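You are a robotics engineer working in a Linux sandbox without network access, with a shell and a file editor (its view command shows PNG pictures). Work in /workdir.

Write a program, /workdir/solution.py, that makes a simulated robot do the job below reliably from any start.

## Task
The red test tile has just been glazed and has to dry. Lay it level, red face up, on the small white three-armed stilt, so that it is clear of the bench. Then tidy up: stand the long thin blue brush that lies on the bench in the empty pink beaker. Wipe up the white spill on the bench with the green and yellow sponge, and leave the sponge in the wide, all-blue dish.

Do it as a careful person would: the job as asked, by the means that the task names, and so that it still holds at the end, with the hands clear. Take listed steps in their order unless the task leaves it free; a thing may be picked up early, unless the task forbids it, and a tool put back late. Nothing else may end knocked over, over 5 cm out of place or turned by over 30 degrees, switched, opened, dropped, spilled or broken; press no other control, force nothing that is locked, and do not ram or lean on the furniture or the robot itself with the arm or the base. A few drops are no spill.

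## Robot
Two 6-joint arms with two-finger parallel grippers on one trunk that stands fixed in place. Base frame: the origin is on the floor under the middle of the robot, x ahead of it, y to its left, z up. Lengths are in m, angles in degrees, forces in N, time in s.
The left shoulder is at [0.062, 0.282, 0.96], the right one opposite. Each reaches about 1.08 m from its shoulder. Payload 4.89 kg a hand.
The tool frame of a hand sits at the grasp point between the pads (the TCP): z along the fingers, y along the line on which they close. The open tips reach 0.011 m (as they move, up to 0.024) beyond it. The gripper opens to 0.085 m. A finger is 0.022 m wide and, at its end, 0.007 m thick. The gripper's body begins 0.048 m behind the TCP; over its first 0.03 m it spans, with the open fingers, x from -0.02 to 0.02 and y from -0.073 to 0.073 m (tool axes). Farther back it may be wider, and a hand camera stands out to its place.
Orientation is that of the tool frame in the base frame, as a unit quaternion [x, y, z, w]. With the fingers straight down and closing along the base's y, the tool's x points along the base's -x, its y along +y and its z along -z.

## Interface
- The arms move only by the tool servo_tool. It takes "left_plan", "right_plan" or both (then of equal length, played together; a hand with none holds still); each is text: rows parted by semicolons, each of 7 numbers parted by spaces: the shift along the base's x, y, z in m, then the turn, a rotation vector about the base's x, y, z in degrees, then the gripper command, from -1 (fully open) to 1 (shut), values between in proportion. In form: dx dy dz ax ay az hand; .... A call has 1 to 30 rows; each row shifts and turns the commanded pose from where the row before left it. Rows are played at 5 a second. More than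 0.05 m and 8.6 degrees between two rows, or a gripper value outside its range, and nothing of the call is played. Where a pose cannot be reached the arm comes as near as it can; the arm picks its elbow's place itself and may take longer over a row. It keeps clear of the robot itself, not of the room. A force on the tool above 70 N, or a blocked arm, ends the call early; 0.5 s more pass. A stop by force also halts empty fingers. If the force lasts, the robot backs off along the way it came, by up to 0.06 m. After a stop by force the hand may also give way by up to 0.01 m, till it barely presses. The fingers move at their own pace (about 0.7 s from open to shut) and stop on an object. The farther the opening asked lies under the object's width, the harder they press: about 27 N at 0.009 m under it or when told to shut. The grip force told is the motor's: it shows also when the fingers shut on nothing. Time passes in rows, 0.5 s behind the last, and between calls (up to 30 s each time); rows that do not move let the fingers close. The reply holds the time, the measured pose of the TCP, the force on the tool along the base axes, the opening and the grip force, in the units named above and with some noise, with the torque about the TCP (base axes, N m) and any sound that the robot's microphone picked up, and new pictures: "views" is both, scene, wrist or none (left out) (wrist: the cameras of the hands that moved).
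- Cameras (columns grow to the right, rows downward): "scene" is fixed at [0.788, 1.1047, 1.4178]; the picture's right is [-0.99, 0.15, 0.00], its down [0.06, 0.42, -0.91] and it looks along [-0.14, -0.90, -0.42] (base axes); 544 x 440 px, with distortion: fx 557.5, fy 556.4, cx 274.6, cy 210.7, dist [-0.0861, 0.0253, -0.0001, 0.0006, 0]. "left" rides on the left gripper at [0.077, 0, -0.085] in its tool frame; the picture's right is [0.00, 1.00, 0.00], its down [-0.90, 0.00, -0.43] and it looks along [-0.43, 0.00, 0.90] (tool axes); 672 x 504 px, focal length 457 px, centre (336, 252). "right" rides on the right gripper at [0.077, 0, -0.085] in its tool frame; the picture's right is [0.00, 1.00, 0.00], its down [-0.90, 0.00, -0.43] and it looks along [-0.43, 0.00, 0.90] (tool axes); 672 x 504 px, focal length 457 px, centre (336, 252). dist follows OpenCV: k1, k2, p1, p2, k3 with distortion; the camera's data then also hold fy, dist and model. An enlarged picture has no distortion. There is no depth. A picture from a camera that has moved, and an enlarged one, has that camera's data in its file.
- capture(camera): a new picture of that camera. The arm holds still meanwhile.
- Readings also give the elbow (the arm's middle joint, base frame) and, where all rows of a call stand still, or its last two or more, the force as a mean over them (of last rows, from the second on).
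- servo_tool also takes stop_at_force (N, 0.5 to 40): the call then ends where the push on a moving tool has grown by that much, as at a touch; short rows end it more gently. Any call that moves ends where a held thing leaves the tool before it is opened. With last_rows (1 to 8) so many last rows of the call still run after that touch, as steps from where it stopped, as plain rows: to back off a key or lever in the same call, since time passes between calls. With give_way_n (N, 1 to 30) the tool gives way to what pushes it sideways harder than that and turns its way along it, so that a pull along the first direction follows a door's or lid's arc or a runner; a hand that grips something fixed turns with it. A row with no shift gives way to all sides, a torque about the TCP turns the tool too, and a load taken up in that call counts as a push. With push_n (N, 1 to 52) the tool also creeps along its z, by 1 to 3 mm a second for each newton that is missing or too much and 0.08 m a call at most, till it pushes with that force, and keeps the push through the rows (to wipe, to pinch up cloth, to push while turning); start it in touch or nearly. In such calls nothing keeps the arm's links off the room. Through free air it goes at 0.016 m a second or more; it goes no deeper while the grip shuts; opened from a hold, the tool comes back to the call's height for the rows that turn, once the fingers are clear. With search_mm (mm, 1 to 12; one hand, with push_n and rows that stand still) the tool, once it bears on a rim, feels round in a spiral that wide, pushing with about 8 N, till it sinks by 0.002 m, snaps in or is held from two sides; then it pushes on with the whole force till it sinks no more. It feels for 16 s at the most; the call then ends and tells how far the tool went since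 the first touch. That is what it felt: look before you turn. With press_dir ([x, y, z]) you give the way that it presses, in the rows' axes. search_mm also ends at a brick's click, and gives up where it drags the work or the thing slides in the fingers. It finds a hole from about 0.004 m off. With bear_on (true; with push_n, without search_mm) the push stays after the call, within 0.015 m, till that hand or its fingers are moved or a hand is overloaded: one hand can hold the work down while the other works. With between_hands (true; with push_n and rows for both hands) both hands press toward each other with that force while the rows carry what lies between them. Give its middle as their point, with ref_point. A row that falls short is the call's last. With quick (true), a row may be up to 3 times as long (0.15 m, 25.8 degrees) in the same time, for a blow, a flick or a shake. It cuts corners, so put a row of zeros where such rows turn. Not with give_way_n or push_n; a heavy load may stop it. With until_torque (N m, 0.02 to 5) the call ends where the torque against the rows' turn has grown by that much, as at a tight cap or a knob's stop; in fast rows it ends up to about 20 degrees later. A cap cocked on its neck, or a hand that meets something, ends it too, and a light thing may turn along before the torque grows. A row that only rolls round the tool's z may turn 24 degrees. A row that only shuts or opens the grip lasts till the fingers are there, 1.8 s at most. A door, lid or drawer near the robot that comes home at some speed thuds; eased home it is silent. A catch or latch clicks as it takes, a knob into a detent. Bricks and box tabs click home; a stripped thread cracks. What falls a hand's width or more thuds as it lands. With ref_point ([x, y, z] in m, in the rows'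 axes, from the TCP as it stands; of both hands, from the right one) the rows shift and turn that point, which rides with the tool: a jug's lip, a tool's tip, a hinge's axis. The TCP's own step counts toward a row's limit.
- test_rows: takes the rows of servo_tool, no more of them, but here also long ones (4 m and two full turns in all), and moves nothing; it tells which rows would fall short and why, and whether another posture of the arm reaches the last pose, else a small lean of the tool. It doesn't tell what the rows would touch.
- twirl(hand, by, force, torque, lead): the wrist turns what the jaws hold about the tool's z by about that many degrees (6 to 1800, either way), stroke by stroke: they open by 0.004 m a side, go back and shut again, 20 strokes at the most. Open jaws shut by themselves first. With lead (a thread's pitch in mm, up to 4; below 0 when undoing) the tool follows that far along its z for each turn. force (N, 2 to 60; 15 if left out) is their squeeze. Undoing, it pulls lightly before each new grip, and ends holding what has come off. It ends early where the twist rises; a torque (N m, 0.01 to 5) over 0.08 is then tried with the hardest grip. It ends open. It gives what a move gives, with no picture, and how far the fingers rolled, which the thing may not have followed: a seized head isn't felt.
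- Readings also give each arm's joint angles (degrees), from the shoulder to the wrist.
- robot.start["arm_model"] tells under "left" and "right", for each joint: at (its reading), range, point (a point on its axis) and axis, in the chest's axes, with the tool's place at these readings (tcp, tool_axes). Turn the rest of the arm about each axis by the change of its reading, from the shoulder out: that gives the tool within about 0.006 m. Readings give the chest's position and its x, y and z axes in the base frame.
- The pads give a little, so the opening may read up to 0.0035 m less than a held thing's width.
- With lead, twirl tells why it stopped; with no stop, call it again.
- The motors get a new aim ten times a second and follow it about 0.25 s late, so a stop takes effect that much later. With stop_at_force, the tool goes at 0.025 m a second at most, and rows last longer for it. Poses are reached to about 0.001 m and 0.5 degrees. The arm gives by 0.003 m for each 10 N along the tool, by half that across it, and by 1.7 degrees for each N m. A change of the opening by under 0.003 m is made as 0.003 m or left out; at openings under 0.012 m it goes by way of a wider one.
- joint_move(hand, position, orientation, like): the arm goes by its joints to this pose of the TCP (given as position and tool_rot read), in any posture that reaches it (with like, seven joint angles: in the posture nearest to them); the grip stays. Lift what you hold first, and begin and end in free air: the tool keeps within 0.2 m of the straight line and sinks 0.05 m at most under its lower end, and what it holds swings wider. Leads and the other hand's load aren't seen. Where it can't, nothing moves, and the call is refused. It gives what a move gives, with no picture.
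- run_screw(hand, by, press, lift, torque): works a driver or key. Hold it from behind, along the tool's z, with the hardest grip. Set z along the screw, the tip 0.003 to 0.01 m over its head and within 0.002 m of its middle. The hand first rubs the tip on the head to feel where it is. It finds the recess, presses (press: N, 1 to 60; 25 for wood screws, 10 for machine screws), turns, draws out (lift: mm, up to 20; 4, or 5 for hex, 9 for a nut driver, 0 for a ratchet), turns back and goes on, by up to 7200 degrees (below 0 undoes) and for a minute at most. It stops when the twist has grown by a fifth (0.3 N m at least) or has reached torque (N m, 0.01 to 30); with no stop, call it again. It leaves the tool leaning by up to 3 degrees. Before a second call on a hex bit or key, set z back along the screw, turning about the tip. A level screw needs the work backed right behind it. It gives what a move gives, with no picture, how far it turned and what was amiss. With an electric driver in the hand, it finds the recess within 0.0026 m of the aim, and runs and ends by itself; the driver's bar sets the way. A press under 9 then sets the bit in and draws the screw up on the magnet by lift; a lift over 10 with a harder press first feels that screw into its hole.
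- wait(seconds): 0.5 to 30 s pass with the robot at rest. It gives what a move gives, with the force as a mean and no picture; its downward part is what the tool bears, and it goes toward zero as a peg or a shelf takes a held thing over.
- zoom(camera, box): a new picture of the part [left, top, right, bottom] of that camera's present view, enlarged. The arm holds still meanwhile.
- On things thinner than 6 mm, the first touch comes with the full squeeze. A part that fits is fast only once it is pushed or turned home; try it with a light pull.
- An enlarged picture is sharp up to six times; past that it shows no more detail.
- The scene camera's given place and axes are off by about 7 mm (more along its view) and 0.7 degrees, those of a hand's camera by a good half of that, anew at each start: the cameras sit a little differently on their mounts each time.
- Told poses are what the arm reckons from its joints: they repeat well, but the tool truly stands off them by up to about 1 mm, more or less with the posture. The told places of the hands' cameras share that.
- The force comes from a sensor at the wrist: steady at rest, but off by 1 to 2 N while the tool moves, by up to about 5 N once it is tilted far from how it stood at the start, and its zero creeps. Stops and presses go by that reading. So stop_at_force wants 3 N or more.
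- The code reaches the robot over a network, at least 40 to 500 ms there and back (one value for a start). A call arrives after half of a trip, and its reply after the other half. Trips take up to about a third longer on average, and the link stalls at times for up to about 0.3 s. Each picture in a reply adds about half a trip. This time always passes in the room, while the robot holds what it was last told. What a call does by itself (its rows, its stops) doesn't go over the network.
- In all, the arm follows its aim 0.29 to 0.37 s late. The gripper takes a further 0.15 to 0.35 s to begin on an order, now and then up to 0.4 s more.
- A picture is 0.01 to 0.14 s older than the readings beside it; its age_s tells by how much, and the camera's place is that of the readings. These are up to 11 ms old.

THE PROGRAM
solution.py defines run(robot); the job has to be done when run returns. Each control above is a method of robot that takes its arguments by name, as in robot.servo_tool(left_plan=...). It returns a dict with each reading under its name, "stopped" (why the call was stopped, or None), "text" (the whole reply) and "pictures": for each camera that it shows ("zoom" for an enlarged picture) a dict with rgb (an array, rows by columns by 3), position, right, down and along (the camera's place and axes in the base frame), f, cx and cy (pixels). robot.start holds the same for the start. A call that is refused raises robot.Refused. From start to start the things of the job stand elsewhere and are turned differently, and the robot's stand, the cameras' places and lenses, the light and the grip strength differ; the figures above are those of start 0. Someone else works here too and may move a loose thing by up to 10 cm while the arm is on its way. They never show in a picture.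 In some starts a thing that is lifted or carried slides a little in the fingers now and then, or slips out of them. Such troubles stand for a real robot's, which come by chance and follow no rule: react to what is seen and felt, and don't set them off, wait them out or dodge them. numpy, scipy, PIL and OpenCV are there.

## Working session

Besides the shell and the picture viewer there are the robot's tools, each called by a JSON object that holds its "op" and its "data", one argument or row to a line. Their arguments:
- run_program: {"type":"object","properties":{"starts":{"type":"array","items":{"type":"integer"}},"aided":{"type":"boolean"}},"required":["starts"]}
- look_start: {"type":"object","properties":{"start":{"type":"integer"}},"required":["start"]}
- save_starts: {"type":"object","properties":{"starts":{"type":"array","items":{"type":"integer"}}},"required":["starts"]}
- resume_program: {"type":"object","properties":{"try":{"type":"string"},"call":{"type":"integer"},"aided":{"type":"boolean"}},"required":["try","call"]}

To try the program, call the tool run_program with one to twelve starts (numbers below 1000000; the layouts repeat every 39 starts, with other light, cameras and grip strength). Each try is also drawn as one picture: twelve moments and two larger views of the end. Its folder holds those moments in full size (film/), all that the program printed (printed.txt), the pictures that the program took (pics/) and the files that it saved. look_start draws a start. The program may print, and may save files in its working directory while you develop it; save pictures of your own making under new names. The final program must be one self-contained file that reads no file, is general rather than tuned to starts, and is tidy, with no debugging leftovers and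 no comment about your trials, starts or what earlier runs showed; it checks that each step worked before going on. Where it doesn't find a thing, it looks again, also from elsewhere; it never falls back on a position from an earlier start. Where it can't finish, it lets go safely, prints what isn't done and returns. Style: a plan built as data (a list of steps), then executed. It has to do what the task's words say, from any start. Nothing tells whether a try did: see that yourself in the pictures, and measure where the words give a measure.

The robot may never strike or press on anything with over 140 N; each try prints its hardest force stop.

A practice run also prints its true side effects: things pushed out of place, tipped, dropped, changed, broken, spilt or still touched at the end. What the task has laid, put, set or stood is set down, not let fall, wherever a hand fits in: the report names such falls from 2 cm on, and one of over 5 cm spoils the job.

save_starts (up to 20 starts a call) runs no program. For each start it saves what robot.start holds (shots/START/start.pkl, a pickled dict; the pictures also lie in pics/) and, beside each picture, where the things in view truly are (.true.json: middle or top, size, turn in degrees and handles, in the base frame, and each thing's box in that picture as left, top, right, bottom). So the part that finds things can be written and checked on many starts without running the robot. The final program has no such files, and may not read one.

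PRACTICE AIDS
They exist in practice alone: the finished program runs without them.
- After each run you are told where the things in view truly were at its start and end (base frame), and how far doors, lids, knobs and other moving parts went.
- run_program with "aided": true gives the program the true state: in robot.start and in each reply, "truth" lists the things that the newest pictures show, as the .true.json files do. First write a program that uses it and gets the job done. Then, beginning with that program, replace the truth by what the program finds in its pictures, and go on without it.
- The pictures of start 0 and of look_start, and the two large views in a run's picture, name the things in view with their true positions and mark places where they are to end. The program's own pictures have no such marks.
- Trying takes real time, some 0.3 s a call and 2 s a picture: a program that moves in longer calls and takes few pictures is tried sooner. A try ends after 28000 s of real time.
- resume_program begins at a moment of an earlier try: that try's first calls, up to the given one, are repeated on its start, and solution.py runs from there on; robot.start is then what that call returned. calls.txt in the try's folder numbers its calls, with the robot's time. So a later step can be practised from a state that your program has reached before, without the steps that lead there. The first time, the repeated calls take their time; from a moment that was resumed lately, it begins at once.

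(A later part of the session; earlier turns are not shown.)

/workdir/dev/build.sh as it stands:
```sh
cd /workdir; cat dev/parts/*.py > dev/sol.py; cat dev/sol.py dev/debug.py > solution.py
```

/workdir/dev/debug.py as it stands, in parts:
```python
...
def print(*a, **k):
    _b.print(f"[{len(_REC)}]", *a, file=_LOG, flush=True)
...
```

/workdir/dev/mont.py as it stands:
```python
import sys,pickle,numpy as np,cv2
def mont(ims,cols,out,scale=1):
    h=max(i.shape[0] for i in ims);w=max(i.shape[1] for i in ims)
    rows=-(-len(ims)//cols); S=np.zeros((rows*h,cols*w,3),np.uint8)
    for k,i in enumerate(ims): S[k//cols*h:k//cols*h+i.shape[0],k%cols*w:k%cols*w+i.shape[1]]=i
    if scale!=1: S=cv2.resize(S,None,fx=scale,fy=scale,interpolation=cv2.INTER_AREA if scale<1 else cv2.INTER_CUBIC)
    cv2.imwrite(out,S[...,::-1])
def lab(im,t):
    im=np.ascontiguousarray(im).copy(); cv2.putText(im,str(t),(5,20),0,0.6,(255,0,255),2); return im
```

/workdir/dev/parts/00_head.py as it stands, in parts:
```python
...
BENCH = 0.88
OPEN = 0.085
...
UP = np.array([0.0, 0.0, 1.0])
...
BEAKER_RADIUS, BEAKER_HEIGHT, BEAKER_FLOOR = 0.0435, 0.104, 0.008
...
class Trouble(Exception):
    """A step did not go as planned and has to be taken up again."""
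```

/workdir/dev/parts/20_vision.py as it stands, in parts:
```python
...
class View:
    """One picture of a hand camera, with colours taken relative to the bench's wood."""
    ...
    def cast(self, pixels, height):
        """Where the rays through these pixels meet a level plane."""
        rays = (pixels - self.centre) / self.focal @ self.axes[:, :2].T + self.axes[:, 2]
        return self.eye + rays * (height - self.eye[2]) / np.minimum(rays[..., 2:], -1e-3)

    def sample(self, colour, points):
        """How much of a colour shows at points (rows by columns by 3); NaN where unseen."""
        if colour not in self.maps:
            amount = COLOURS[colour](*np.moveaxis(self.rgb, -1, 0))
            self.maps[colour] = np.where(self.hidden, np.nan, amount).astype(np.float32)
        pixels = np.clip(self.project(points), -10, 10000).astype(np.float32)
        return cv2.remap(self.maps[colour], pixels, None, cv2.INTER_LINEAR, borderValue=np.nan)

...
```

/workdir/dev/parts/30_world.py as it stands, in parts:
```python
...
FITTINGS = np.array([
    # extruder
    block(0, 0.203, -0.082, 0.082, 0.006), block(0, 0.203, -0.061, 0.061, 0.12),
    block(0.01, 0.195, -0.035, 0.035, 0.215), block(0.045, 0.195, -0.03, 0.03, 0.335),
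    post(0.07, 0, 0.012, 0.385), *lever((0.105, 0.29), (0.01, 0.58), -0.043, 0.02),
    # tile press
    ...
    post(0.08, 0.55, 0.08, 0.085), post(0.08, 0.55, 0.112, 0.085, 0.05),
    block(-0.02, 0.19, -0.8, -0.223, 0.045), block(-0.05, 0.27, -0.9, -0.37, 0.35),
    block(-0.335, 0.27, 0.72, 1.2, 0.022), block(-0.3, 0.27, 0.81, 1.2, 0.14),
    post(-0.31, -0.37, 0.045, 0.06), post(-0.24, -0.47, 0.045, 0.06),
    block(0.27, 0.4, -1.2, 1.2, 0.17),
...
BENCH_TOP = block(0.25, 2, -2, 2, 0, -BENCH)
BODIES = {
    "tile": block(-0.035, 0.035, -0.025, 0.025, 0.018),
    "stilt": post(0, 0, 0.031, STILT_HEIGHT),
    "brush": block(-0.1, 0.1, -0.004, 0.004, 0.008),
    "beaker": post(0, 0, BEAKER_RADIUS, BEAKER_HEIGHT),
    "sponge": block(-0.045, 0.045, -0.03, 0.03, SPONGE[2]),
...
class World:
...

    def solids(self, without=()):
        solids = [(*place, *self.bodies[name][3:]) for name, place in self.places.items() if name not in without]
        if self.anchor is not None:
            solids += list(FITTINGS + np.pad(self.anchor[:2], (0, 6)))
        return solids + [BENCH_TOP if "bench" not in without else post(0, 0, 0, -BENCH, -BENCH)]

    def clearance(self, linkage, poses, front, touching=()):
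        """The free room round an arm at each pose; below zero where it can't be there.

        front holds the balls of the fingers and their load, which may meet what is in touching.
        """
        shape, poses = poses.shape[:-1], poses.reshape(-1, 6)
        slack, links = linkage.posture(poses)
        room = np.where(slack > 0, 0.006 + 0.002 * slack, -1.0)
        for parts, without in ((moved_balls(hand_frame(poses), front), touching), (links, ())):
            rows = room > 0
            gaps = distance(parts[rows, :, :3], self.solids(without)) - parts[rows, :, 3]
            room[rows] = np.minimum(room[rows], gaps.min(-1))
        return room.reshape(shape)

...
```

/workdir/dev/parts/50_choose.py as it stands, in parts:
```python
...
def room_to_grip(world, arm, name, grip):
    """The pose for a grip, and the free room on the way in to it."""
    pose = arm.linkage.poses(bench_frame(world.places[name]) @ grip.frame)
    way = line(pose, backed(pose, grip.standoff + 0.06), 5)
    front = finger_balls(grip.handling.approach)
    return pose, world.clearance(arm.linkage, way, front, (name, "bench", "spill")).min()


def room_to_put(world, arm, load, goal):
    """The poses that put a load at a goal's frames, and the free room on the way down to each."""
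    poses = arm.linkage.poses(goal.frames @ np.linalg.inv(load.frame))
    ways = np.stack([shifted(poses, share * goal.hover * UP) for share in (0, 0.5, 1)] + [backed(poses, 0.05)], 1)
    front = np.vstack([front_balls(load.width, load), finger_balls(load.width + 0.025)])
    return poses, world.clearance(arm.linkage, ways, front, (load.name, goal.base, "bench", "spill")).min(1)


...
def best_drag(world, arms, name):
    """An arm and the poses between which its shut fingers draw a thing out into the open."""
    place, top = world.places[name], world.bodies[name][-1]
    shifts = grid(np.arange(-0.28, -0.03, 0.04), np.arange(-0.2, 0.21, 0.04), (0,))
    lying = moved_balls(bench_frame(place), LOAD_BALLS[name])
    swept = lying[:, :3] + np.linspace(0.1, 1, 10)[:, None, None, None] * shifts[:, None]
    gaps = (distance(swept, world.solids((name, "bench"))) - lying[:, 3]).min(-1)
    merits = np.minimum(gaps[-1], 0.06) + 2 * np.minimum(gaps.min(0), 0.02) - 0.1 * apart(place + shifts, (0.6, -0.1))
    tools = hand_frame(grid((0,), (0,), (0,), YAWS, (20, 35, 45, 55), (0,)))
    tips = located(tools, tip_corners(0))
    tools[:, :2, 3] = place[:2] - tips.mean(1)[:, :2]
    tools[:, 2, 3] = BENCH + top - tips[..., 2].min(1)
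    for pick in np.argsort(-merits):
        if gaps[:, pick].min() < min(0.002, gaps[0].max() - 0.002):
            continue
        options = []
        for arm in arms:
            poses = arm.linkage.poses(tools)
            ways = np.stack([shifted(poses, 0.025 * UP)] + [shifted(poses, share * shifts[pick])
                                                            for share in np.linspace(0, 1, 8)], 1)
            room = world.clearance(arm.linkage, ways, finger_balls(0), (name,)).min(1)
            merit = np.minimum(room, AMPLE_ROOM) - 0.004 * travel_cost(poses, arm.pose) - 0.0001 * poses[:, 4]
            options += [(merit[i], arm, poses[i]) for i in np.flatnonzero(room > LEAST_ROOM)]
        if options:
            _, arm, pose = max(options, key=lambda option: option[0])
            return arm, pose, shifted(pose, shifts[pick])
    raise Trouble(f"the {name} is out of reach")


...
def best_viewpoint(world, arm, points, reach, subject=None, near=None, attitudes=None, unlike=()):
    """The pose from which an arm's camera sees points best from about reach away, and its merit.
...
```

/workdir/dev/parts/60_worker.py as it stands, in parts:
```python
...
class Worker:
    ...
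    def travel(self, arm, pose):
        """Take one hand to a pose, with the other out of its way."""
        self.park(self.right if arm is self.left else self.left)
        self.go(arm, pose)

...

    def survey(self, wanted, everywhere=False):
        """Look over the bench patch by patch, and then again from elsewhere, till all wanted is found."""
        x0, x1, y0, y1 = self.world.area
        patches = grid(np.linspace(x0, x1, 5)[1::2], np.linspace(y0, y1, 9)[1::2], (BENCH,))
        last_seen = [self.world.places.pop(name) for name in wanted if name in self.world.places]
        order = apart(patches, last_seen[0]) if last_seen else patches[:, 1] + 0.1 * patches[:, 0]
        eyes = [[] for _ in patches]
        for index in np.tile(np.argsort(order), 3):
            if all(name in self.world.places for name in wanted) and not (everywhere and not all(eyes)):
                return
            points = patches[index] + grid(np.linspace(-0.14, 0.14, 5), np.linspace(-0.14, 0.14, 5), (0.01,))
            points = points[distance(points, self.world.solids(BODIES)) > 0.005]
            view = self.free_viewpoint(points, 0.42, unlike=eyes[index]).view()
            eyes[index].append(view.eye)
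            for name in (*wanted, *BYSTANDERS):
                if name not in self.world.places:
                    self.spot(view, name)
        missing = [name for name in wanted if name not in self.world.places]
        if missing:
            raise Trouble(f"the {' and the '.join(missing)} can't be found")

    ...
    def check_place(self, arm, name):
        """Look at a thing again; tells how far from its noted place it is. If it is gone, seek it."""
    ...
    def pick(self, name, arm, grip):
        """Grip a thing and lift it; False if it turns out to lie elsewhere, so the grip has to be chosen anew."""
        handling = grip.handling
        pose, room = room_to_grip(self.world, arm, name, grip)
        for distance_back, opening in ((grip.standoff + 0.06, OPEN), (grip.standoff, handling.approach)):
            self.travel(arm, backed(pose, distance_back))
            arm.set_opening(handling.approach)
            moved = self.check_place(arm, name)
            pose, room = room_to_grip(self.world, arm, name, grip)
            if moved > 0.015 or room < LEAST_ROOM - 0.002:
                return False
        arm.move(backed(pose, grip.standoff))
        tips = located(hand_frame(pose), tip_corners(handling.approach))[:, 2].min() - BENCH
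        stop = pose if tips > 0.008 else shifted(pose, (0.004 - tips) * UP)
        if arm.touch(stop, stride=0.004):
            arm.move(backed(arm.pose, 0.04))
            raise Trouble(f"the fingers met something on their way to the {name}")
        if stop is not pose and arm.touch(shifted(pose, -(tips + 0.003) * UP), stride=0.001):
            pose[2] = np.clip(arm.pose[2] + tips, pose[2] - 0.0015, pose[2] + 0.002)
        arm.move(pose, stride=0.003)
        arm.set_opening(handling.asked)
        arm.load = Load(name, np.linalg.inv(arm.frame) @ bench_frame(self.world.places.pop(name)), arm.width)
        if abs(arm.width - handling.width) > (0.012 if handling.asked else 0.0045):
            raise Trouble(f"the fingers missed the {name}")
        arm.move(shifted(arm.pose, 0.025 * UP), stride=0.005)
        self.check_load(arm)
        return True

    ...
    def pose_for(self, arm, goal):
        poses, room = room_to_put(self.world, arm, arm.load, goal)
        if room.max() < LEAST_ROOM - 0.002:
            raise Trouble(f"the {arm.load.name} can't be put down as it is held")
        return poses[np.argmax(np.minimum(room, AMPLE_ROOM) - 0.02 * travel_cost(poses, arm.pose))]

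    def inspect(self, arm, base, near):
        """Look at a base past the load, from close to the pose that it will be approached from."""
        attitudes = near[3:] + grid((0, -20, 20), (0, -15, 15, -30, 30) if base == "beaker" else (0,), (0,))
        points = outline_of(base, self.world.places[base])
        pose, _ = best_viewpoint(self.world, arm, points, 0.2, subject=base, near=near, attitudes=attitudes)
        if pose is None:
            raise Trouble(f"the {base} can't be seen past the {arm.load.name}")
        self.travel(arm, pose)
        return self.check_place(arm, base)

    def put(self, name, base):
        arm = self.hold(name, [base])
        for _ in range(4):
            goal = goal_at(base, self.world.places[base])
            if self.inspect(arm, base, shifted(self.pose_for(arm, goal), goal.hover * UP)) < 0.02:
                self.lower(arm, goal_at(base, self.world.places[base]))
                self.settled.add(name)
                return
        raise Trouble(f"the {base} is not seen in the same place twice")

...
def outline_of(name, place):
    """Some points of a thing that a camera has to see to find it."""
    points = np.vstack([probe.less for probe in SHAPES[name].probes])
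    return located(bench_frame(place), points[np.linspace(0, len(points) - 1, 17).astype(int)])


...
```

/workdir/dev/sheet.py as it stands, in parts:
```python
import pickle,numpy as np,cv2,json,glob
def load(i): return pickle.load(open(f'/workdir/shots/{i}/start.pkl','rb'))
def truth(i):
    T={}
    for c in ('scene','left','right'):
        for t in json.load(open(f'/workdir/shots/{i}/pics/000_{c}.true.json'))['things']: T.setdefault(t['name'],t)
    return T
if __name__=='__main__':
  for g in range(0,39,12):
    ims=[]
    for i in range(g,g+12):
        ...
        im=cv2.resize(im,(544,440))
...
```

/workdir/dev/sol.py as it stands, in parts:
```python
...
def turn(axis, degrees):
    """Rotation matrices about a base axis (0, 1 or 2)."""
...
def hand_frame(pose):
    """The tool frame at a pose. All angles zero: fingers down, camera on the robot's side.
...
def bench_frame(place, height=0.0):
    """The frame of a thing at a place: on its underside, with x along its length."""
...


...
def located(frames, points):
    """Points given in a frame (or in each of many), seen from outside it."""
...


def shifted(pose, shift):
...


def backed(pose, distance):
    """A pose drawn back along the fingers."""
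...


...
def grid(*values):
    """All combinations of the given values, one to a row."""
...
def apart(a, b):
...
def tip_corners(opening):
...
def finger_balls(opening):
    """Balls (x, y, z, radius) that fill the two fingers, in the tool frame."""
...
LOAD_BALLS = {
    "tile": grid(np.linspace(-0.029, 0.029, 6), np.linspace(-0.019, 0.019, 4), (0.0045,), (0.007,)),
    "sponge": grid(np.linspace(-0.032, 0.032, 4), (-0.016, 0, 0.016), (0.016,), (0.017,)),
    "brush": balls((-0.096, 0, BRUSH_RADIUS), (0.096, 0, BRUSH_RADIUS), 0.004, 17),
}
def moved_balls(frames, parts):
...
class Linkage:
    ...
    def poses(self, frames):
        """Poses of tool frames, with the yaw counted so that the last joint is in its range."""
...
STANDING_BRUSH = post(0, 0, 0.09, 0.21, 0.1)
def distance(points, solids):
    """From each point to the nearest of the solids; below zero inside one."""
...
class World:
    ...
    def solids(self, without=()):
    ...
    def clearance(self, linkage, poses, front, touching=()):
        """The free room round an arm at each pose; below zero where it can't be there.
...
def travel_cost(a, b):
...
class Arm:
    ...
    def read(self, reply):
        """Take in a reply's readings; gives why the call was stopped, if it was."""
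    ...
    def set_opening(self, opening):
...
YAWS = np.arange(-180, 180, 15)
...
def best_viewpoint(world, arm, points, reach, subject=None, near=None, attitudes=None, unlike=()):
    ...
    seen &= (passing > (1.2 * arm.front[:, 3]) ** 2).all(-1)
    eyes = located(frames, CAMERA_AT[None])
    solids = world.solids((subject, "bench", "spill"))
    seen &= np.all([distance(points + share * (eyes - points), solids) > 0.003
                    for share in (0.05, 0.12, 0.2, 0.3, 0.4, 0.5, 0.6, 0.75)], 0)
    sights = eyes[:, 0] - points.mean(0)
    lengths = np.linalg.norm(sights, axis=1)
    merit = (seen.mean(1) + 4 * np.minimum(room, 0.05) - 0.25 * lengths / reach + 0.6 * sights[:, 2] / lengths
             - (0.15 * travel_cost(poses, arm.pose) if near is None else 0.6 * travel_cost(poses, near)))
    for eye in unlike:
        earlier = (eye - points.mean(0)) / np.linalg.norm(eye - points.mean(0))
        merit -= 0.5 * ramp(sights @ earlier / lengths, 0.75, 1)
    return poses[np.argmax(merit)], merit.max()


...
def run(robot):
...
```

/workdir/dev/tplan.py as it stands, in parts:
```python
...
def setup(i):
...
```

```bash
    print(out,'%.0fs'%(time.time()-t))
E
cat > tplace.py <<'E'
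import numpy as np
N={'tile':'glaze test tile','stilt':'kiln stilt','brush':'underglaze brush','beaker':'bisque beaker','sponge':'sponge','dish':'stoneware dish','plaque':'powdered enamel plaque','pan':'underglaze pan'}
def tplace(n,t):
    c=np.array(t['centre'][:2]); y=t.get('yaw',0)
    if n=='tile': y+=90
    if n=='stilt': c=c-0.0067*np.array([np.cos(np.radians(y)),np.sin(np.radians(y))])
    if n=='sponge':
        k=np.array(t['corners']); e=max([k[1]-k[0],k[2]-k[1]],key=lambda v:np.linalg.norm(v[:2])); y=np.degrees(np.arctan2(e[1],e[0]))
    return np.array([*c,y])
PER={'tile':360,'stilt':120,'brush':360,'sponge':180,'plaque':90}
OX={28:0,**{i:.3 for i in (0,4,7,11,12,25,26,29,30)},**{i:.2 for i in (8,10,13,17,18,22,23,24,31)}}
OY={**{i:0 for i in (2,3,4,9,12,19,28,31,32,33,36)},**{i:.1 for i in (0,14,15,18,22,27,34)}}
OFF={i:(OX.get(i,.25),OY.get(i,.05)) for i in range(39)}
E
python3 tplan.py
```

```text
 0 | til l p10 r0 w50 52/70 | bru l p0 r0 w7 58/19 x36 y-0 | spo RELAY l 12 1s
 1 | til l p0 r0 w50 26/70 | bru l p0 r0 w7 37/26 x36 y180 | spo RELAY l 39 1s
 2 | til l p20 r0 w70 13/29 | bru l p0 r0 w7 65/36 x36 y180 | spo r p0 r0 w46 48/79/10 1s
 3 | til r p0 r0 w70 47/19 | bru l p0 r0 w7 41/38 x36 y-0 | spo r p30 r0 w46 20/60/28 1s
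 4 | til r p0 r0 w50 47/70 | bru l p0 r0 w7 50/30 x36 y180 | spo r p10 r0 w46 44/52/42 0s
 5 | til l p0 r0 w50 43/70 | bru l p0 r0 w7 55/35 x36 y-0 | spo r p20 r0 w46 26/56/50 1s
 6 | til l p0 r0 w50 52/22 | bru l p0 r0 w7 26/26 x36 y-0 | DRAG l p35 [-0.28  0.  ] 1s
 7 | til r p0 r0 w50 25/70 | bru l p0 r0 w7 65/27 x36 y180 | DRAG l p45 [-0.24  0.  ] 1s
 8 | til l p0 r0 w50 52/19 | bru l p0 r0 w7 33/39 x36 y-0 | spo r p10 r0 w46 25/79/20 1s
 9 | til r p0 r0 w50 52/69 | bru l p0 r0 w7 50/36 x36 y-0 | spo r p10 r0 w46 48/79/23 1s
10 | til l p0 r0 w70 47/23 | bru l p0 r0 w7 56/33 x36 y-0 | DRAG l p20 [-0.28 -0.12] 1s
11 | til l p-10 r0 w70 33/29 | bru l p0 r0 w7 57/40 x36 y180 | spo r p-20 r0 w46 46/77/15 1s
12 | til r p0 r0 w50 34/70 | brush NONE | spo r p20 r0 w46 46/77/45 1s
13 | til r p0 r0 w50 52/38 | bru l p0 r0 w7 51/28 x36 y180 | spo r p40 r0 w46 11/38/35 0s
14 | til l p0 r0 w50 28/70 | bru l p0 r0 w7 65/31 x36 y-0 | DRAG l p35 [-0.2  0. ] 1s
15 | til l p0 r0 w50 35/48 | bru l p0 r0 w7 61/37 x36 y-0 | spo r p0 r0 w46 36/79/29 0s
16 | til l p0 r0 w50 52/40 | bru l p0 r0 w7 34/26 x36 y180 | DRAG r p20 [-0.28  0.04] 1s
17 | til r p0 r0 w50 52/70 | bru l p0 r0 w7 26/40 x36 y180 | spo r p-10 r0 w46 43/77/5 1s
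18 | til l p0 r0 w50 52/70 | bru l p0 r0 w7 65/40 x36 y180 | DRAG l p35 [-0.2  0. ] 1s
19 | til r p0 r0 w50 35/52 | bru l p0 r0 w7 32/40 x36 y180 | DRAG r p55 [-0.28  0.  ] 1s
20 | til l p0 r0 w70 47/14 | bru l p0 r0 w7 30/38 x36 y-0 | spo RELAY l 23 1s
21 | til l p0 r0 w50 52/70 | bru l p0 r0 w7 13/22 x26 y-0 | DRAG r p35 [-0.28  0.04] 1s
22 | til l p0 r0 w50 52/70 | bru l p0 r0 w7 42/40 x36 y180 | spo r p20 r0 w46 30/57/34 1s
23 | til l p0 r0 w50 33/70 | bru l p0 r0 w7 30/40 x36 y180 | DRAG l p20 [-0.2   0.04] 1s
24 | til l p0 r0 w50 31/70 | bru l p0 r0 w7 65/38 x36 y-0 | spo r p0 r0 w46 13/79/34 0s
25 | til l p0 r0 w50 52/70 | bru l p0 r0 w7 31/23 x36 y-0 | DRAG l p35 [-0.28  0.  ] 1s
26 | til l p0 r0 w50 52/51 | bru l p0 r-7 w7 63/36 x36 y-0 | DRAG l p35 [-0.28  0.  ] 1s
27 | til l p0 r0 w50 52/37 | bru l p0 r0 w7 8/12 x-60 y180 | NODRAG 1s
28 | til r p0 r0 w50 52/70 | bru l p0 r0 w7 40/35 x36 y-0 | NODRAG 1s
29 | til l p0 r0 w70 19/65 | bru l p10 r0 w7 42/43 x38 y180 | spo r p20 r0 w46 37/77/52 0s
30 | til l p0 r0 w50 52/24 | bru l p0 r0 w7 40/26 x36 y180 | spo r p-10 r0 w46 12/36/15 0s
31 | til r p0 r0 w50 45/70 | bru l p0 r0 w7 65/40 x36 y180 | spo r p30 r0 w46 14/60/29 0s
32 | til l p0 r0 w50 52/19 | bru l p0 r0 w7 50/38 x36 y-0 | spo r p-30 r0 w46 10/72/47 1s
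33 | til l p0 r0 w50 52/52 | bru l p0 r0 w7 58/24 x36 y180 | spo r p10 r0 w46 8/79/33 0s
34 | til l p0 r0 w50 52/70 | bru l p0 r0 w7 41/35 x36 y-0 | spo r p0 r0 w46 48/61/23 1s
35 | til l p0 r0 w50 52/70 | bru l p0 r0 w7 16/11 x-30 y-0 | spo RELAY l 18 1s
36 | til r p0 r0 w50 52/33 | bru r p0 r-7 w7 44/43 x36 y-0 | spo r p30 r0 w46 6/60/30 1s
37 | til l p0 r0 w50 45/70 | bru r p0 r7 w7 36/43 x36 y-0 | DRAG r p55 [-0.2  -0.04] 1s
38 | til l p0 r0 w50 52/32 | bru l p-10 r0 w7 16/30 x34 y180 | DRAG r p45 [-0.28  0.  ] 1s
```

```bash
cd /workdir/dev; cat > t1.py <<'E'
from tplan import *
for i in (27,28):
    w=setup(i); W=w.world; W.places['tile']=W.places['stilt']; W.places['brush']=W.places['beaker']; W.bodies['brush']=STANDING_BRUSH
    name='sponge'; place=W.places[name]; print(i,place-W.anchor,W.places['stilt']-W.anchor)
    shifts = grid(np.arange(-0.28, -0.03, 0.04), np.arange(-0.2, 0.21, 0.04), (0,))
    lying = moved_balls(bench_frame(place), LOAD_BALLS[name])
    swept = lying[:, :3] + np.linspace(0.1, 1, 10)[:, None, None, None] * shifts[:, None]
    gaps = (distance(swept, W.solids((name, "bench"))) - lying[:, 3]).min(-1)
    print((gaps.min(0).reshape(7,11)*1000).round(), gaps[0].max())
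    tools = hand_frame(grid((0,), (0,), (0,), YAWS, (0,10,20, 35, 45, 55,65), (0,)))
    tips = located(tools, tip_corners(0))
    tools[:, :2, 3] = place[:2] - tips.mean(1)[:, :2]
    tools[:, 2, 3] = BENCH + .032 - tips[..., 2].min(1)
    for arm in w.arms:
        P=arm.linkage.poses(tools); r=W.clearance(arm.linkage,P,finger_balls(0),(name,))
        for k in np.argsort(-r)[:4]: print(arm.name,P[k,3:].round(),r[k].round(3))
E
python3 t1.py
```

```text
27 [ 8.70000000e-02  1.53000000e-01 -1.31845157e+02] [-1.27304081e-01  3.81233827e-01 -1.78000000e+02]
[[-11.  -6.  -5.  -2.  -6. -10. -18. -18. -18. -24. -28.]
 [-20.  -8.  -7.  -2.  -6. -10. -18. -18. -23. -28. -33.]
 [-24. -15.  -7.  -6.  -6. -10. -18. -19. -24. -33. -33.]
 [-32. -24. -15.  -7.  -6. -10. -18. -20. -33. -33. -33.]
 [-33. -33. -25. -10.  -6. -10. -18. -28. -33. -33. -33.]
 [-33. -33. -33. -24.  -7. -10. -23. -33. -33. -33. -33.]
 [-33. -33. -33. -33.  -7. -10. -27. -33. -33. -33. -33.]] 0.005797919809818267
left [ 0. 55.  0.] 0.018
left [ 0. 45.  0.] 0.014
left [15. 45.  0.] 0.013
left [15. 55.  0.] 0.011
right [15. 55.  0.] 0.011
right [30. 55.  0.] -0.001
right [30. 65.  0.] -0.005
right [15. 65.  0.] -0.006
28 [   0.162         0.157      -149.14579549] [-0.34750717  0.24447172 77.        ]
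[[-33. -25. -11.  -6.  -5.  -9. -18. -26. -33. -33. -33.]
 [-33. -33. -16.  -7.  -5.  -9. -18. -33. -33. -33. -33.]
 [-33. -33. -26.  -7.  -5.  -9. -18. -33. -33. -33. -33.]
 [-33. -33. -33. -18.  -5.  -9. -25. -33. -33. -33. -33.]
 [-33. -33. -33. -31.  -6.  -9. -26. -33. -33. -33. -33.]
 [-33. -33. -33. -31.  -6.  -9. -26. -33. -33. -33. -33.]
 [-33. -33. -33. -31.  -6.  -9. -20. -33. -33. -33. -33.]] 0.009789437979459761
left [15. 55.  0.] 0.015
left [15. 45.  0.] 0.013
left [-0. 45.  0.] 0.009
left [ 0. 55.  0.] 0.009
right [15. 55.  0.] 0.008
right [15. 45.  0.] 0.006
right [-0. 55.  0.] 0.003
right [-150.    0.    0.] -0.0
```

```bash
cd /workdir/dev/parts; python3 - <<'E'
s=open('30_world.py').read()
a=s.index('    def solids('); b=s.index('    def clearance(')
s=s[:a]+'''    def fittings(self):
        return [] if self.anchor is None else list(FITTINGS + np.pad(self.anchor[:2], (0, 6)))

    def things(self, without=()):
        return [(*place, *self.bodies[name][3:]) for name, place in self.places.items() if name not in without]

    def solids(self, without=()):
        return self.fittings() + self.things(without) + ([] if "bench" in without else [BENCH_TOP])

'''+s[b:]
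open('30_world.py','w').write(s)
s=open('50_choose.py').read()
s=s.replace("backed(pose, grip.standoff + 0.06), 5)","backed(pose, grip.standoff + 0.015), 4)")
s=s.replace('''    return poses, world.clearance(arm.linkage, ways, front, (load.name, goal.base, "bench", "spill")).min(1)
''','''    room = world.clearance(arm.linkage, ways, front, (load.name, goal.base, "bench", "spill")).min(1)
    if goal.base == "beaker":
        room = np.minimum(room, 2 * (poses[:, 2] - BENCH - BEAKER_HEIGHT - 0.008))
    return poses, room
''')
a=s.index('    shifts = grid(np.arange(-0.28'); b=s.index('    tools = hand_frame(grid((0,)')
s=s[:a]+'''    lengths, bearings = grid(np.arange(0.08, 0.3, 0.04), np.arange(110, 251, 5)).T
    shifts = lengths[:, None] * turn(2, bearings)[..., 0]
    lying = moved_balls(bench_frame(place), LOAD_BALLS[name])
    swept = lying[:, :3] + np.linspace(0.15, 1, 10)[:, None, None, None] * shifts[:, None]
    gaps = (np.minimum(distance(swept, world.fittings()) + 0.012, distance(swept, world.things((name,))) - 0.006)
            - lying[:, 3]).min(-1)
    merits = np.minimum(gaps[-1], 0.06) + 3 * np.minimum(gaps.min(0), 0.02) - 0.1 * apart(place + shifts, (0.6, -0.1))
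'''+s[b:]
s=s.replace('''    for pick in np.argsort(-merits):
        if gaps[:, pick].min() < min(0.002, gaps[0].max() - 0.002):
            continue
''','''    for pick in [i for i in np.argsort(-merits) if gaps[:, i].min() > min(0, gaps[0].max() - 0.002)]:
''')
open('50_choose.py','w').write(s)
s=open('60_worker.py').read()
a=s.index('        for distance_back, opening in'); b=s.index('            moved = self.check_place(arm, name)')
s=s[:a]+'''        for close in (False, True):
            hover = backed(pose, grip.standoff)
            arm.set_opening(handling.approach if close else OPEN)
            if close:
                self.travel(arm, hover)
            else:
                self.view_from_near(arm, name, hover, (0, -15, 15))
'''+s[b:]
a=s.index('    def inspect('); b=s.index('    def put(')
s=s[:a]+s[b:]
s=s.replace('''    def survey(self''','''    def view_from_near(self, arm, name, near, pitches=(0,)):
        """Take an arm to where it sees a thing, close to the pose that it is to work from."""
        attitudes = near[3:] + grid((0, -20, 20), pitches, (0,))
        points = outline_of(name, self.world.places[name])
        pose, _ = best_viewpoint(self.world, arm, points, 0.2, subject=name, near=near, attitudes=attitudes)
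        if pose is None:
            raise Trouble(f"the {arm.name} hand can't get a view of the {name}")
        self.travel(arm, pose)

    def survey(self''')
s=s.replace('''            if self.inspect(arm, base, shifted(self.pose_for(arm, goal), goal.hover * UP)) < 0.02:
''','''            hover = shifted(self.pose_for(arm, goal), goal.hover * UP)
            self.view_from_near(arm, base, hover, (0, -15, 15, -30, 30) if name == "brush" else (0,))
            if self.check_place(arm, base) < 0.02:
''')
s=s.replace("self.world.solids(BODIES)","self.world.fittings()")
open('60_worker.py','w').write(s)
E
cd ..; sh build.sh; python3 tplan.py 0 6 7 10 12 14 16 18 19 21 23 25 26 27 28 35 37 38
```

```text
 0 | til l p10 r0 w50 52/70 | bru l p-10 r0 w7 28/44 x28 y-0 | spo RELAY l 12 1s
 6 | til l p0 r0 w50 52/22 | bru l p0 r0 w7 30/26 x36 y-0 | DRAG l p35 [-0.28  0.  ] 1s
 7 | til r p0 r0 w50 43/70 | bru l p0 r0 w7 65/27 x36 y180 | DRAG l p45 [-0.24  0.  ] 1s
10 | til l p0 r0 w70 47/23 | bru l p0 r0 w7 56/33 x36 y-0 | DRAG l p20 [-0.26 -0.1 ] 1s
12 | til r p0 r0 w50 34/70 | brush NONE | spo r p20 r0 w46 46/77/45 1s
14 | til l p0 r0 w50 28/70 | bru l p0 r0 w7 65/31 x36 y-0 | spo RELAY l 8 1s
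16 | til l p0 r0 w50 52/40 | bru l p0 r0 w7 40/26 x36 y180 | DRAG r p20 [-0.28  0.02] 1s
18 | til l p0 r0 w50 52/70 | bru l p0 r0 w7 65/40 x36 y180 | DRAG l p35 [-0.24  0.02] 1s
19 | til r p0 r0 w50 36/52 | bru l p0 r0 w7 32/40 x36 y180 | DRAG r p55 [-0.28  0.  ] 1s
21 | til l p0 r0 w50 52/70 | bru l p0 r0 w7 13/22 x26 y-0 | DRAG r p35 [-0.28  0.  ] 1s
23 | til l p0 r0 w50 33/70 | bru l p0 r0 w7 30/40 x36 y180 | DRAG l p20 [-0.2   0.02] 1s
25 | til l p0 r0 w50 52/70 | bru l p0 r0 w7 47/23 x36 y-0 | DRAG l p35 [-0.28  0.  ] 1s
26 | til l p0 r0 w50 52/51 | bru l p0 r0 w7 36/32 x36 y-0 | DRAG l p35 [-0.28  0.  ] 1s
27 | til l p0 r0 w50 52/37 | bru RELAY l 5 | DRAG l p55 [-0.2  -0.03] 1s
28 | til r p0 r0 w50 52/70 | bru l p0 r0 w7 40/35 x36 y-0 | DRAG l p35 [-0.28 -0.05] 1s
35 | til l p0 r0 w50 52/70 | bru RELAY l 33 | spo RELAY l 26 1s
37 | til l p0 r0 w50 45/70 | bru l p-10 r0 w7 25/24 x24 y180 | DRAG r p55 [-0.2  -0.02] 1s
38 | til l p0 r0 w50 52/32 | bru l p-10 r0 w7 16/30 x34 y180 | DRAG r p45 [-0.28  0.  ] 1s
```

{"op": "run_program", "data": {
  "starts": [4],
  "aided": true
}}

```text
start 4: the program ran to its end; ended at 81 s after 48 calls; force stops 0; side effects: clay sponge was laid on the spill, not wiped over it; picture: runs/008_start4/film.png
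truly, at the start (base frame, m): glaze test tile middle [0.749, -0.075, 0.884], turned 127.0 degrees; kiln stilt middle [0.681, 0.021, 0.884], turned -26.0 degrees; underglaze brush middle [0.887, 0.161, 0.884], turned -162.0 degrees; bisque beaker middle [0.919, 0.459, 0.932], turned -156.0 degrees; sponge middle [0.903, -0.106, 0.896]; stoneware dish middle [0.918, -0.302, 0.895], turned 94.0 degrees; powdered enamel plaque middle [0.749, 0.18, 0.882], turned -80.0 degrees
truly, at the end (base frame, m): glaze test tile middle [0.749, -0.075, 0.884], turned 127.0 degrees; kiln stilt middle [0.681, 0.021, 0.884], turned -26.0 degrees; underglaze brush middle [0.887, 0.161, 0.884], turned -162.0 degrees; bisque beaker middle [0.919, 0.459, 0.932], turned -156.0 degrees; sponge middle [0.903, -0.106, 0.896]; stoneware dish middle [0.918, -0.302, 0.895], turned 94.0 degrees; powdered enamel plaque middle [0.749, 0.18, 0.882], turned -80.0 degrees; tile press ram middle [1.065, 0.1, 1.009], slid to -0.0 (shut 0.0, open 0.06); underglaze pan middle [0.779, -0.38, 0.89], turned -90.0 degrees; clay extruder ram middle [1.06, -0.18, 1.156], slid to -0.0 (shut 0.0, open 0.075); tile press lever middle [1.043, 0.058, 1.233], turned to -0.0 degrees (shut 0.0, open 70.0)
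truly, parts that move: clay extruder ram slides from 0 (shut) to 75 (open) mm: -0 at the start, -0 to -0 on the way, -0 at the end; clay bench stamps drawer slides from 0 (shut) to 317 (open) mm: 0 at the start, 0 to 0 on the way, 0 at the end; clay extruder lever turns from 0 (shut) to 70 (open) degrees: -0 at the start, -0 to -0 on the way, -0 at the end; tile press lever turns from 0 (shut) to 70 (open) degrees: -0 at the start, -0 to -0 on the way, -0 at the end; tile press ram slides from 0 (shut) to 60 (open) mm: -0 at the start, -0 to -0 on the way, -0 at the end; clay bench cloths drawer slides from 0 (shut) to 317 (open) mm: 0 at the start, 0 to 0 on the way, 0 at the end; clay bench tools drawer slides from 0 (shut) to 317 (open) mm: 0 at the start, 0 to 0 on the way, 0 at the end; banding wheel top turns from 0 (shut) to 360 (open) degrees: -0 at the start, -0 to -0 on the way, -0 at the end
```

```bash
cd /workdir; ls runs/008_start4; cat runs/008_start4/printed.txt; cat runs/008_start4/log.txt; cat > dev/rec.py <<'E'
import pickle,sys,cv2,numpy as np,glob
from mont import *
def rec(run):
    d=glob.glob(f'/workdir/runs/*{run}')[-1] if not run.startswith('/') else run
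    R=pickle.load(open(d+'/rec.pkl','rb'))
    for n,k,r,i in R:
        if 'picture' in r: r['picture']['rgb']=cv2.imdecode(r['picture']['rgb'],1)
    return R
if __name__=='__main__':
    R=rec(sys.argv[1]); lo,hi=(int(sys.argv[2]),int(sys.argv[3])) if len(sys.argv)>3 else (0,9999)
    ims=[lab(r['picture']['rgb'],f"{j} {k['camera'][0]} {'/'.join(s[:7] for s in i['stack'][:-2])}") for j,(n,k,r,i) in enumerate(R) if 'picture' in r and lo<=j<=hi]
    cols=int(sys.argv[4]) if len(sys.argv)>4 else 4
    mont(ims,cols,'/workdir/view/rec.png',min(1,2/cols))
E
cd dev; python3 rec.py 008_start4
```

```text
calls.txt
film
film.png
log.txt
pics
printed.txt
rec.pkl
solution.py

[48] Traceback (most recent call last):
  File "solution.py", line 1288, in run
    _run(_Spy(robot))
    ~~~~^^^^^^^^^^^^^
  File "solution.py", line 1243, in run
    worker.put("tile", "stilt")
    ~~~~~~~~~~^^^^^^^^^^^^^^^^^
  File "solution.py", line 1154, in put
    arm = self.hold(name, [base])
  File "solution.py", line 1072, in hold
    self.pick(name, *choice)
    ~~~~~~~~~^^^^^^^^^^^^^^^
  File "solution.py", line 1113, in pick
    moved = self.check_place(arm, name)
  File "solution.py", line 1054, in check_place
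    self.spot(view, other, area)
    ~~~~~~~~~^^^^^^^^^^^^^^^^^^^
  File "solution.py", line 998, in spot
    share = view.match(shape.probes, bench_frame(near))[1]
            ~~~~~~~~~~^^^^^^^^^^^^^^^^^^^^^^^^^^^^^^^^^
  File "solution.py", line 310, in match
    contrast = np.clip(self.sample(probe.colour, more) - self.sample(probe.colour, less), -1, 1)
                       ~~~~~~~~~~~^^^^^^^^^^^^^^^^^^^^
  File "solution.py", line 294, in sample
    return cv2.remap(self.maps[colour], pixels, None, cv2.INTER_LINEAR, borderValue=np.nan)
           ~~~~~~~~~^^^^^^^^^^^^^^^^^^^^^^^^^^^^^^^^^^^^^^^^^^^^^^^^^^^^^^^^^^^^^^^^^^^^^^^
cv2.error: OpenCV(4.12.0) /io/opencv/modules/imgproc/src/imgwarp.cpp:1821: error: (-215:Assertion failed) ((map1.type() == CV_32FC2 || map1.type() == CV_16SC2) && map2.empty()) || (map1.type() == CV_32FC1 && map2.type() == CV_32FC1) in function 'remap'


[48] calls 48 pics 14 real 179 cpu 6 clock [81.1]
```

View /workdir/view/rec.png

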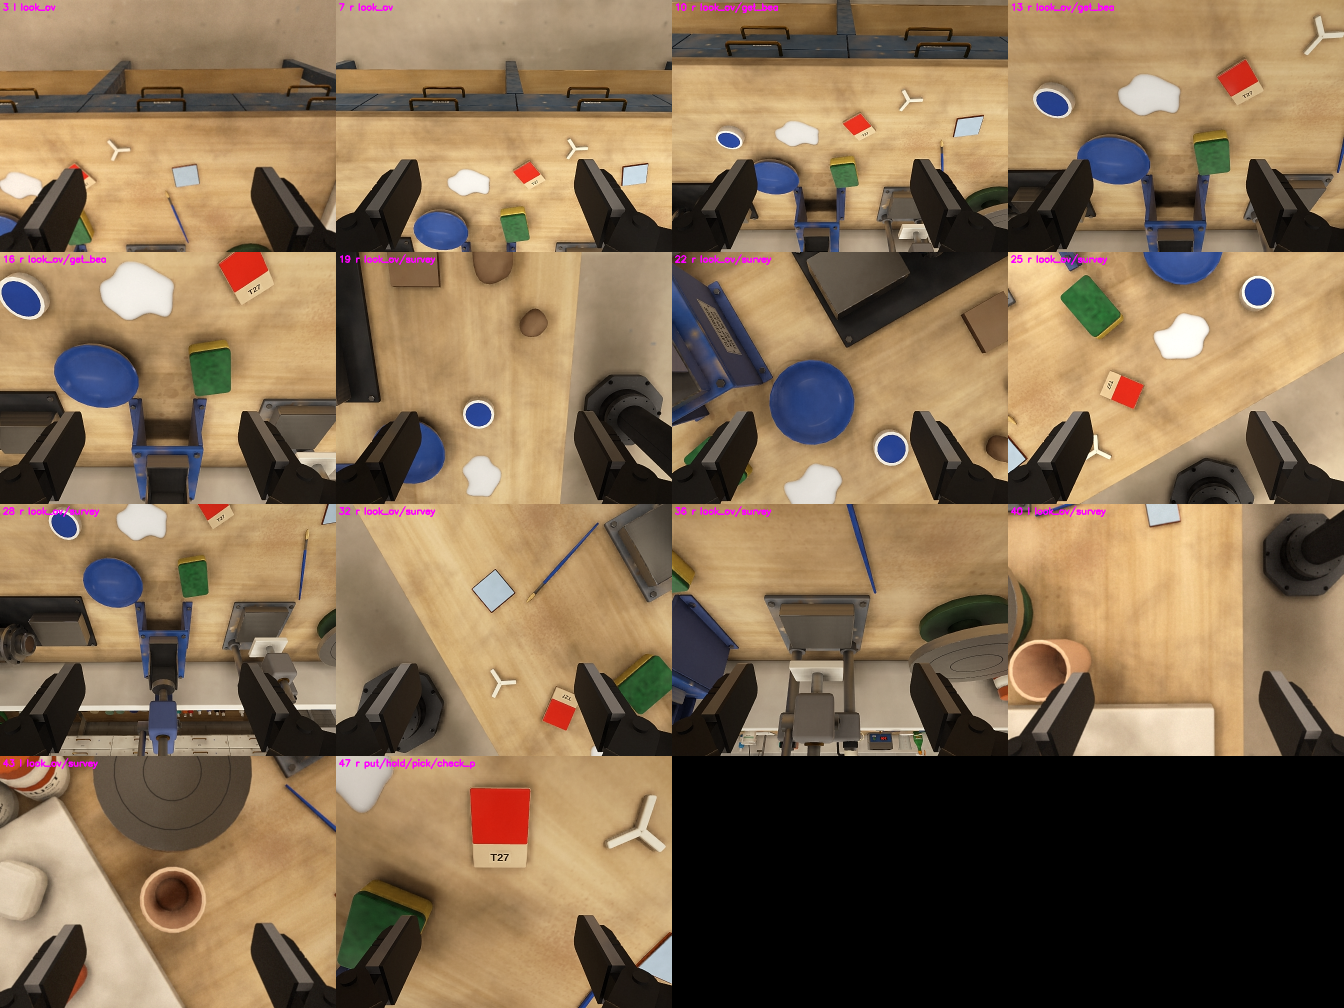

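```bash
cd /workdir/dev; wc -l parts/* sol.py; python3 - <<'E'
s=open('parts/20_vision.py').read()
s=s.replace('''        return cv2.remap(self.maps[colour], pixels, None, cv2.INTER_LINEAR, borderValue=np.nan)
''','''        rows = pixels.reshape(-1, *pixels.shape[-2:])
        return cv2.remap(self.maps[colour], rows, None, cv2.INTER_LINEAR, borderValue=np.nan).reshape(points.shape[:-1])
''').replace("at points (rows by columns by 3); NaN","at points; NaN")
open('parts/20_vision.py','w').write(s)
s=open('parts/50_choose.py').read()
s=s.replace("(0.15 * travel_cost(poses, arm.pose) if","(0.4 * travel_cost(poses, arm.pose) if")
open('parts/50_choose.py','w').write(s)
E
sh build.sh; python3 - <<'E'
from rec import *; from sol import *
R=rec('008_start4')
def V(j):
    n,k,r,i=R[j]; return View(r['picture'],i['frame'],i['err'],finger_balls(i['width']))
print(R[47][3]['anchor'],R[47][3]['places'])
v=V(19); A=R[47][3]['anchor']
for px in ((108,68),(208,68),(108,0),(395,140),(315,20)):
    print(px,[(v.cast(np.array(px,float),BENCH+h)-A)[:2].round(3) for h in (0,.03,.05)])
v=V(22)
for px in ((580,112),(625,200),(660,75)):
    print(px,[(v.cast(np.array(px,float),BENCH+h)-A)[:2].round(3) for h in (0,.03,.05)])
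E
cat ../runs/008_start4/calls.txt | cut -c1-60 | head -20
```

```text
    34 parts/00_head.py
   203 parts/10_geom.py
   279 parts/20_vision.py
   137 parts/30_world.py
    82 parts/40_arm.py
   205 parts/50_choose.py
   308 parts/60_worker.py
  1248 sol.py
  2496 total
[ 0.98825 -0.18275  0.     ] {'dish': array([ 0.9175 , -0.30425,  0.     ]), 'spill': array([ 0.777 , -0.2255,  0.    ]), 'pan': array([ 0.78  , -0.3805,  0.    ]), 'tile': array([ 7.49642305e-01, -7.27500000e-02,  2.17500000e+02]), 'stilt': array([6.73855246e-01, 2.54985528e-02, 9.50000000e+01]), 'sponge': array([ 0.90229189, -0.10190885, 10.5       ]), 'brush': array([8.86654914e-01, 1.56438471e-01, 1.97500000e+02]), 'plaque': array([0.74525, 0.18325, 9.75   ]), 'beaker': array([0.916 , 0.4585, 0.    ])}
(108, 68) [array([-0.061, -0.429]), array([-0.075, -0.426]), array([-0.084, -0.424])]
(208, 68) [array([-0.147, -0.429]), array([-0.155, -0.426]), array([-0.16 , -0.424])]
(108, 0) [array([-0.068, -0.482]), array([-0.081, -0.475]), array([-0.09, -0.47])]
(395, 140) [array([-0.31 , -0.369]), array([-0.306, -0.37 ]), array([-0.304, -0.371])]
(315, 20) [array([-0.24 , -0.467]), array([-0.241, -0.461]), array([-0.241, -0.457])]
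(580, 112) [array([-0.058, -0.432]), array([-0.058, -0.414]), array([-0.058, -0.402])]
(625, 200) [array([-0.147, -0.428]), array([-0.141, -0.41 ]), array([-0.136, -0.398])]
(660, 75) [array([-0.065, -0.511]), array([-0.065, -0.487]), array([-0.064, -0.471])]
1 2.6 s servo_tool
2 3.7 s servo_tool
3 4.8 s wait
4 4.8 s capture
5 7.7 s servo_tool
6 10.2 s servo_tool
7 11.2 s wait
8 11.3 s capture
9 12.6 s servo_tool
10 13.7 s wait
11 13.8 s capture
12 15.8 s servo_tool
13 16.8 s wait
14 16.9 s capture
15 18.5 s servo_tool
16 19.5 s wait
17 19.6 s capture
18 23.6 s servo_tool
19 24.7 s wait
20 24.8 s capture
```

{"op": "resume_program", "data": {
  "try": "008_start4",
  "call": 1,
  "aided": true
}}

```text
start 4: the program ran to its end; ended at 3 s after 0 calls; force stops 0; side effects: clay sponge was laid on the spill, not wiped over it; picture: runs/009_start4/film.png
truly, at the start (base frame, m): glaze test tile middle [0.749, -0.075, 0.884], turned 127.0 degrees; kiln stilt middle [0.681, 0.021, 0.884], turned -26.0 degrees; underglaze brush middle [0.887, 0.161, 0.884], turned -162.0 degrees; bisque beaker middle [0.919, 0.459, 0.932], turned -156.0 degrees; sponge middle [0.903, -0.106, 0.896]; stoneware dish middle [0.918, -0.302, 0.895], turned 94.0 degrees; powdered enamel plaque middle [0.749, 0.18, 0.882], turned -80.0 degrees
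truly, at the end (base frame, m): glaze test tile middle [0.749, -0.075, 0.884], turned 127.0 degrees; kiln stilt middle [0.681, 0.021, 0.884], turned -26.0 degrees; underglaze brush middle [0.887, 0.161, 0.884], turned -162.0 degrees; bisque beaker middle [0.919, 0.459, 0.932], turned -156.0 degrees; sponge middle [0.903, -0.106, 0.896]; stoneware dish middle [0.918, -0.302, 0.895], turned 94.0 degrees; powdered enamel plaque middle [0.749, 0.18, 0.882], turned -80.0 degrees
KeyError: 'left'
```

```bash
cd /workdir/dev; sed -i 's/    post(-0.31, -0.37, 0.045, 0.06), post(-0.24, -0.47, 0.045, 0.06),/    post(-0.31, -0.37, 0.035, 0.06), post(-0.24, -0.47, 0.045, 0.06), block(-0.16, -0.05, -0.54, -0.42, 0.06),/; s/block(-0.05, 0.27, -0.9, -0.37, 0.35)/block(-0.03, 0.27, -0.9, -0.37, 0.35)/' parts/30_world.py; sh build.sh
```

```text
(no output)
```

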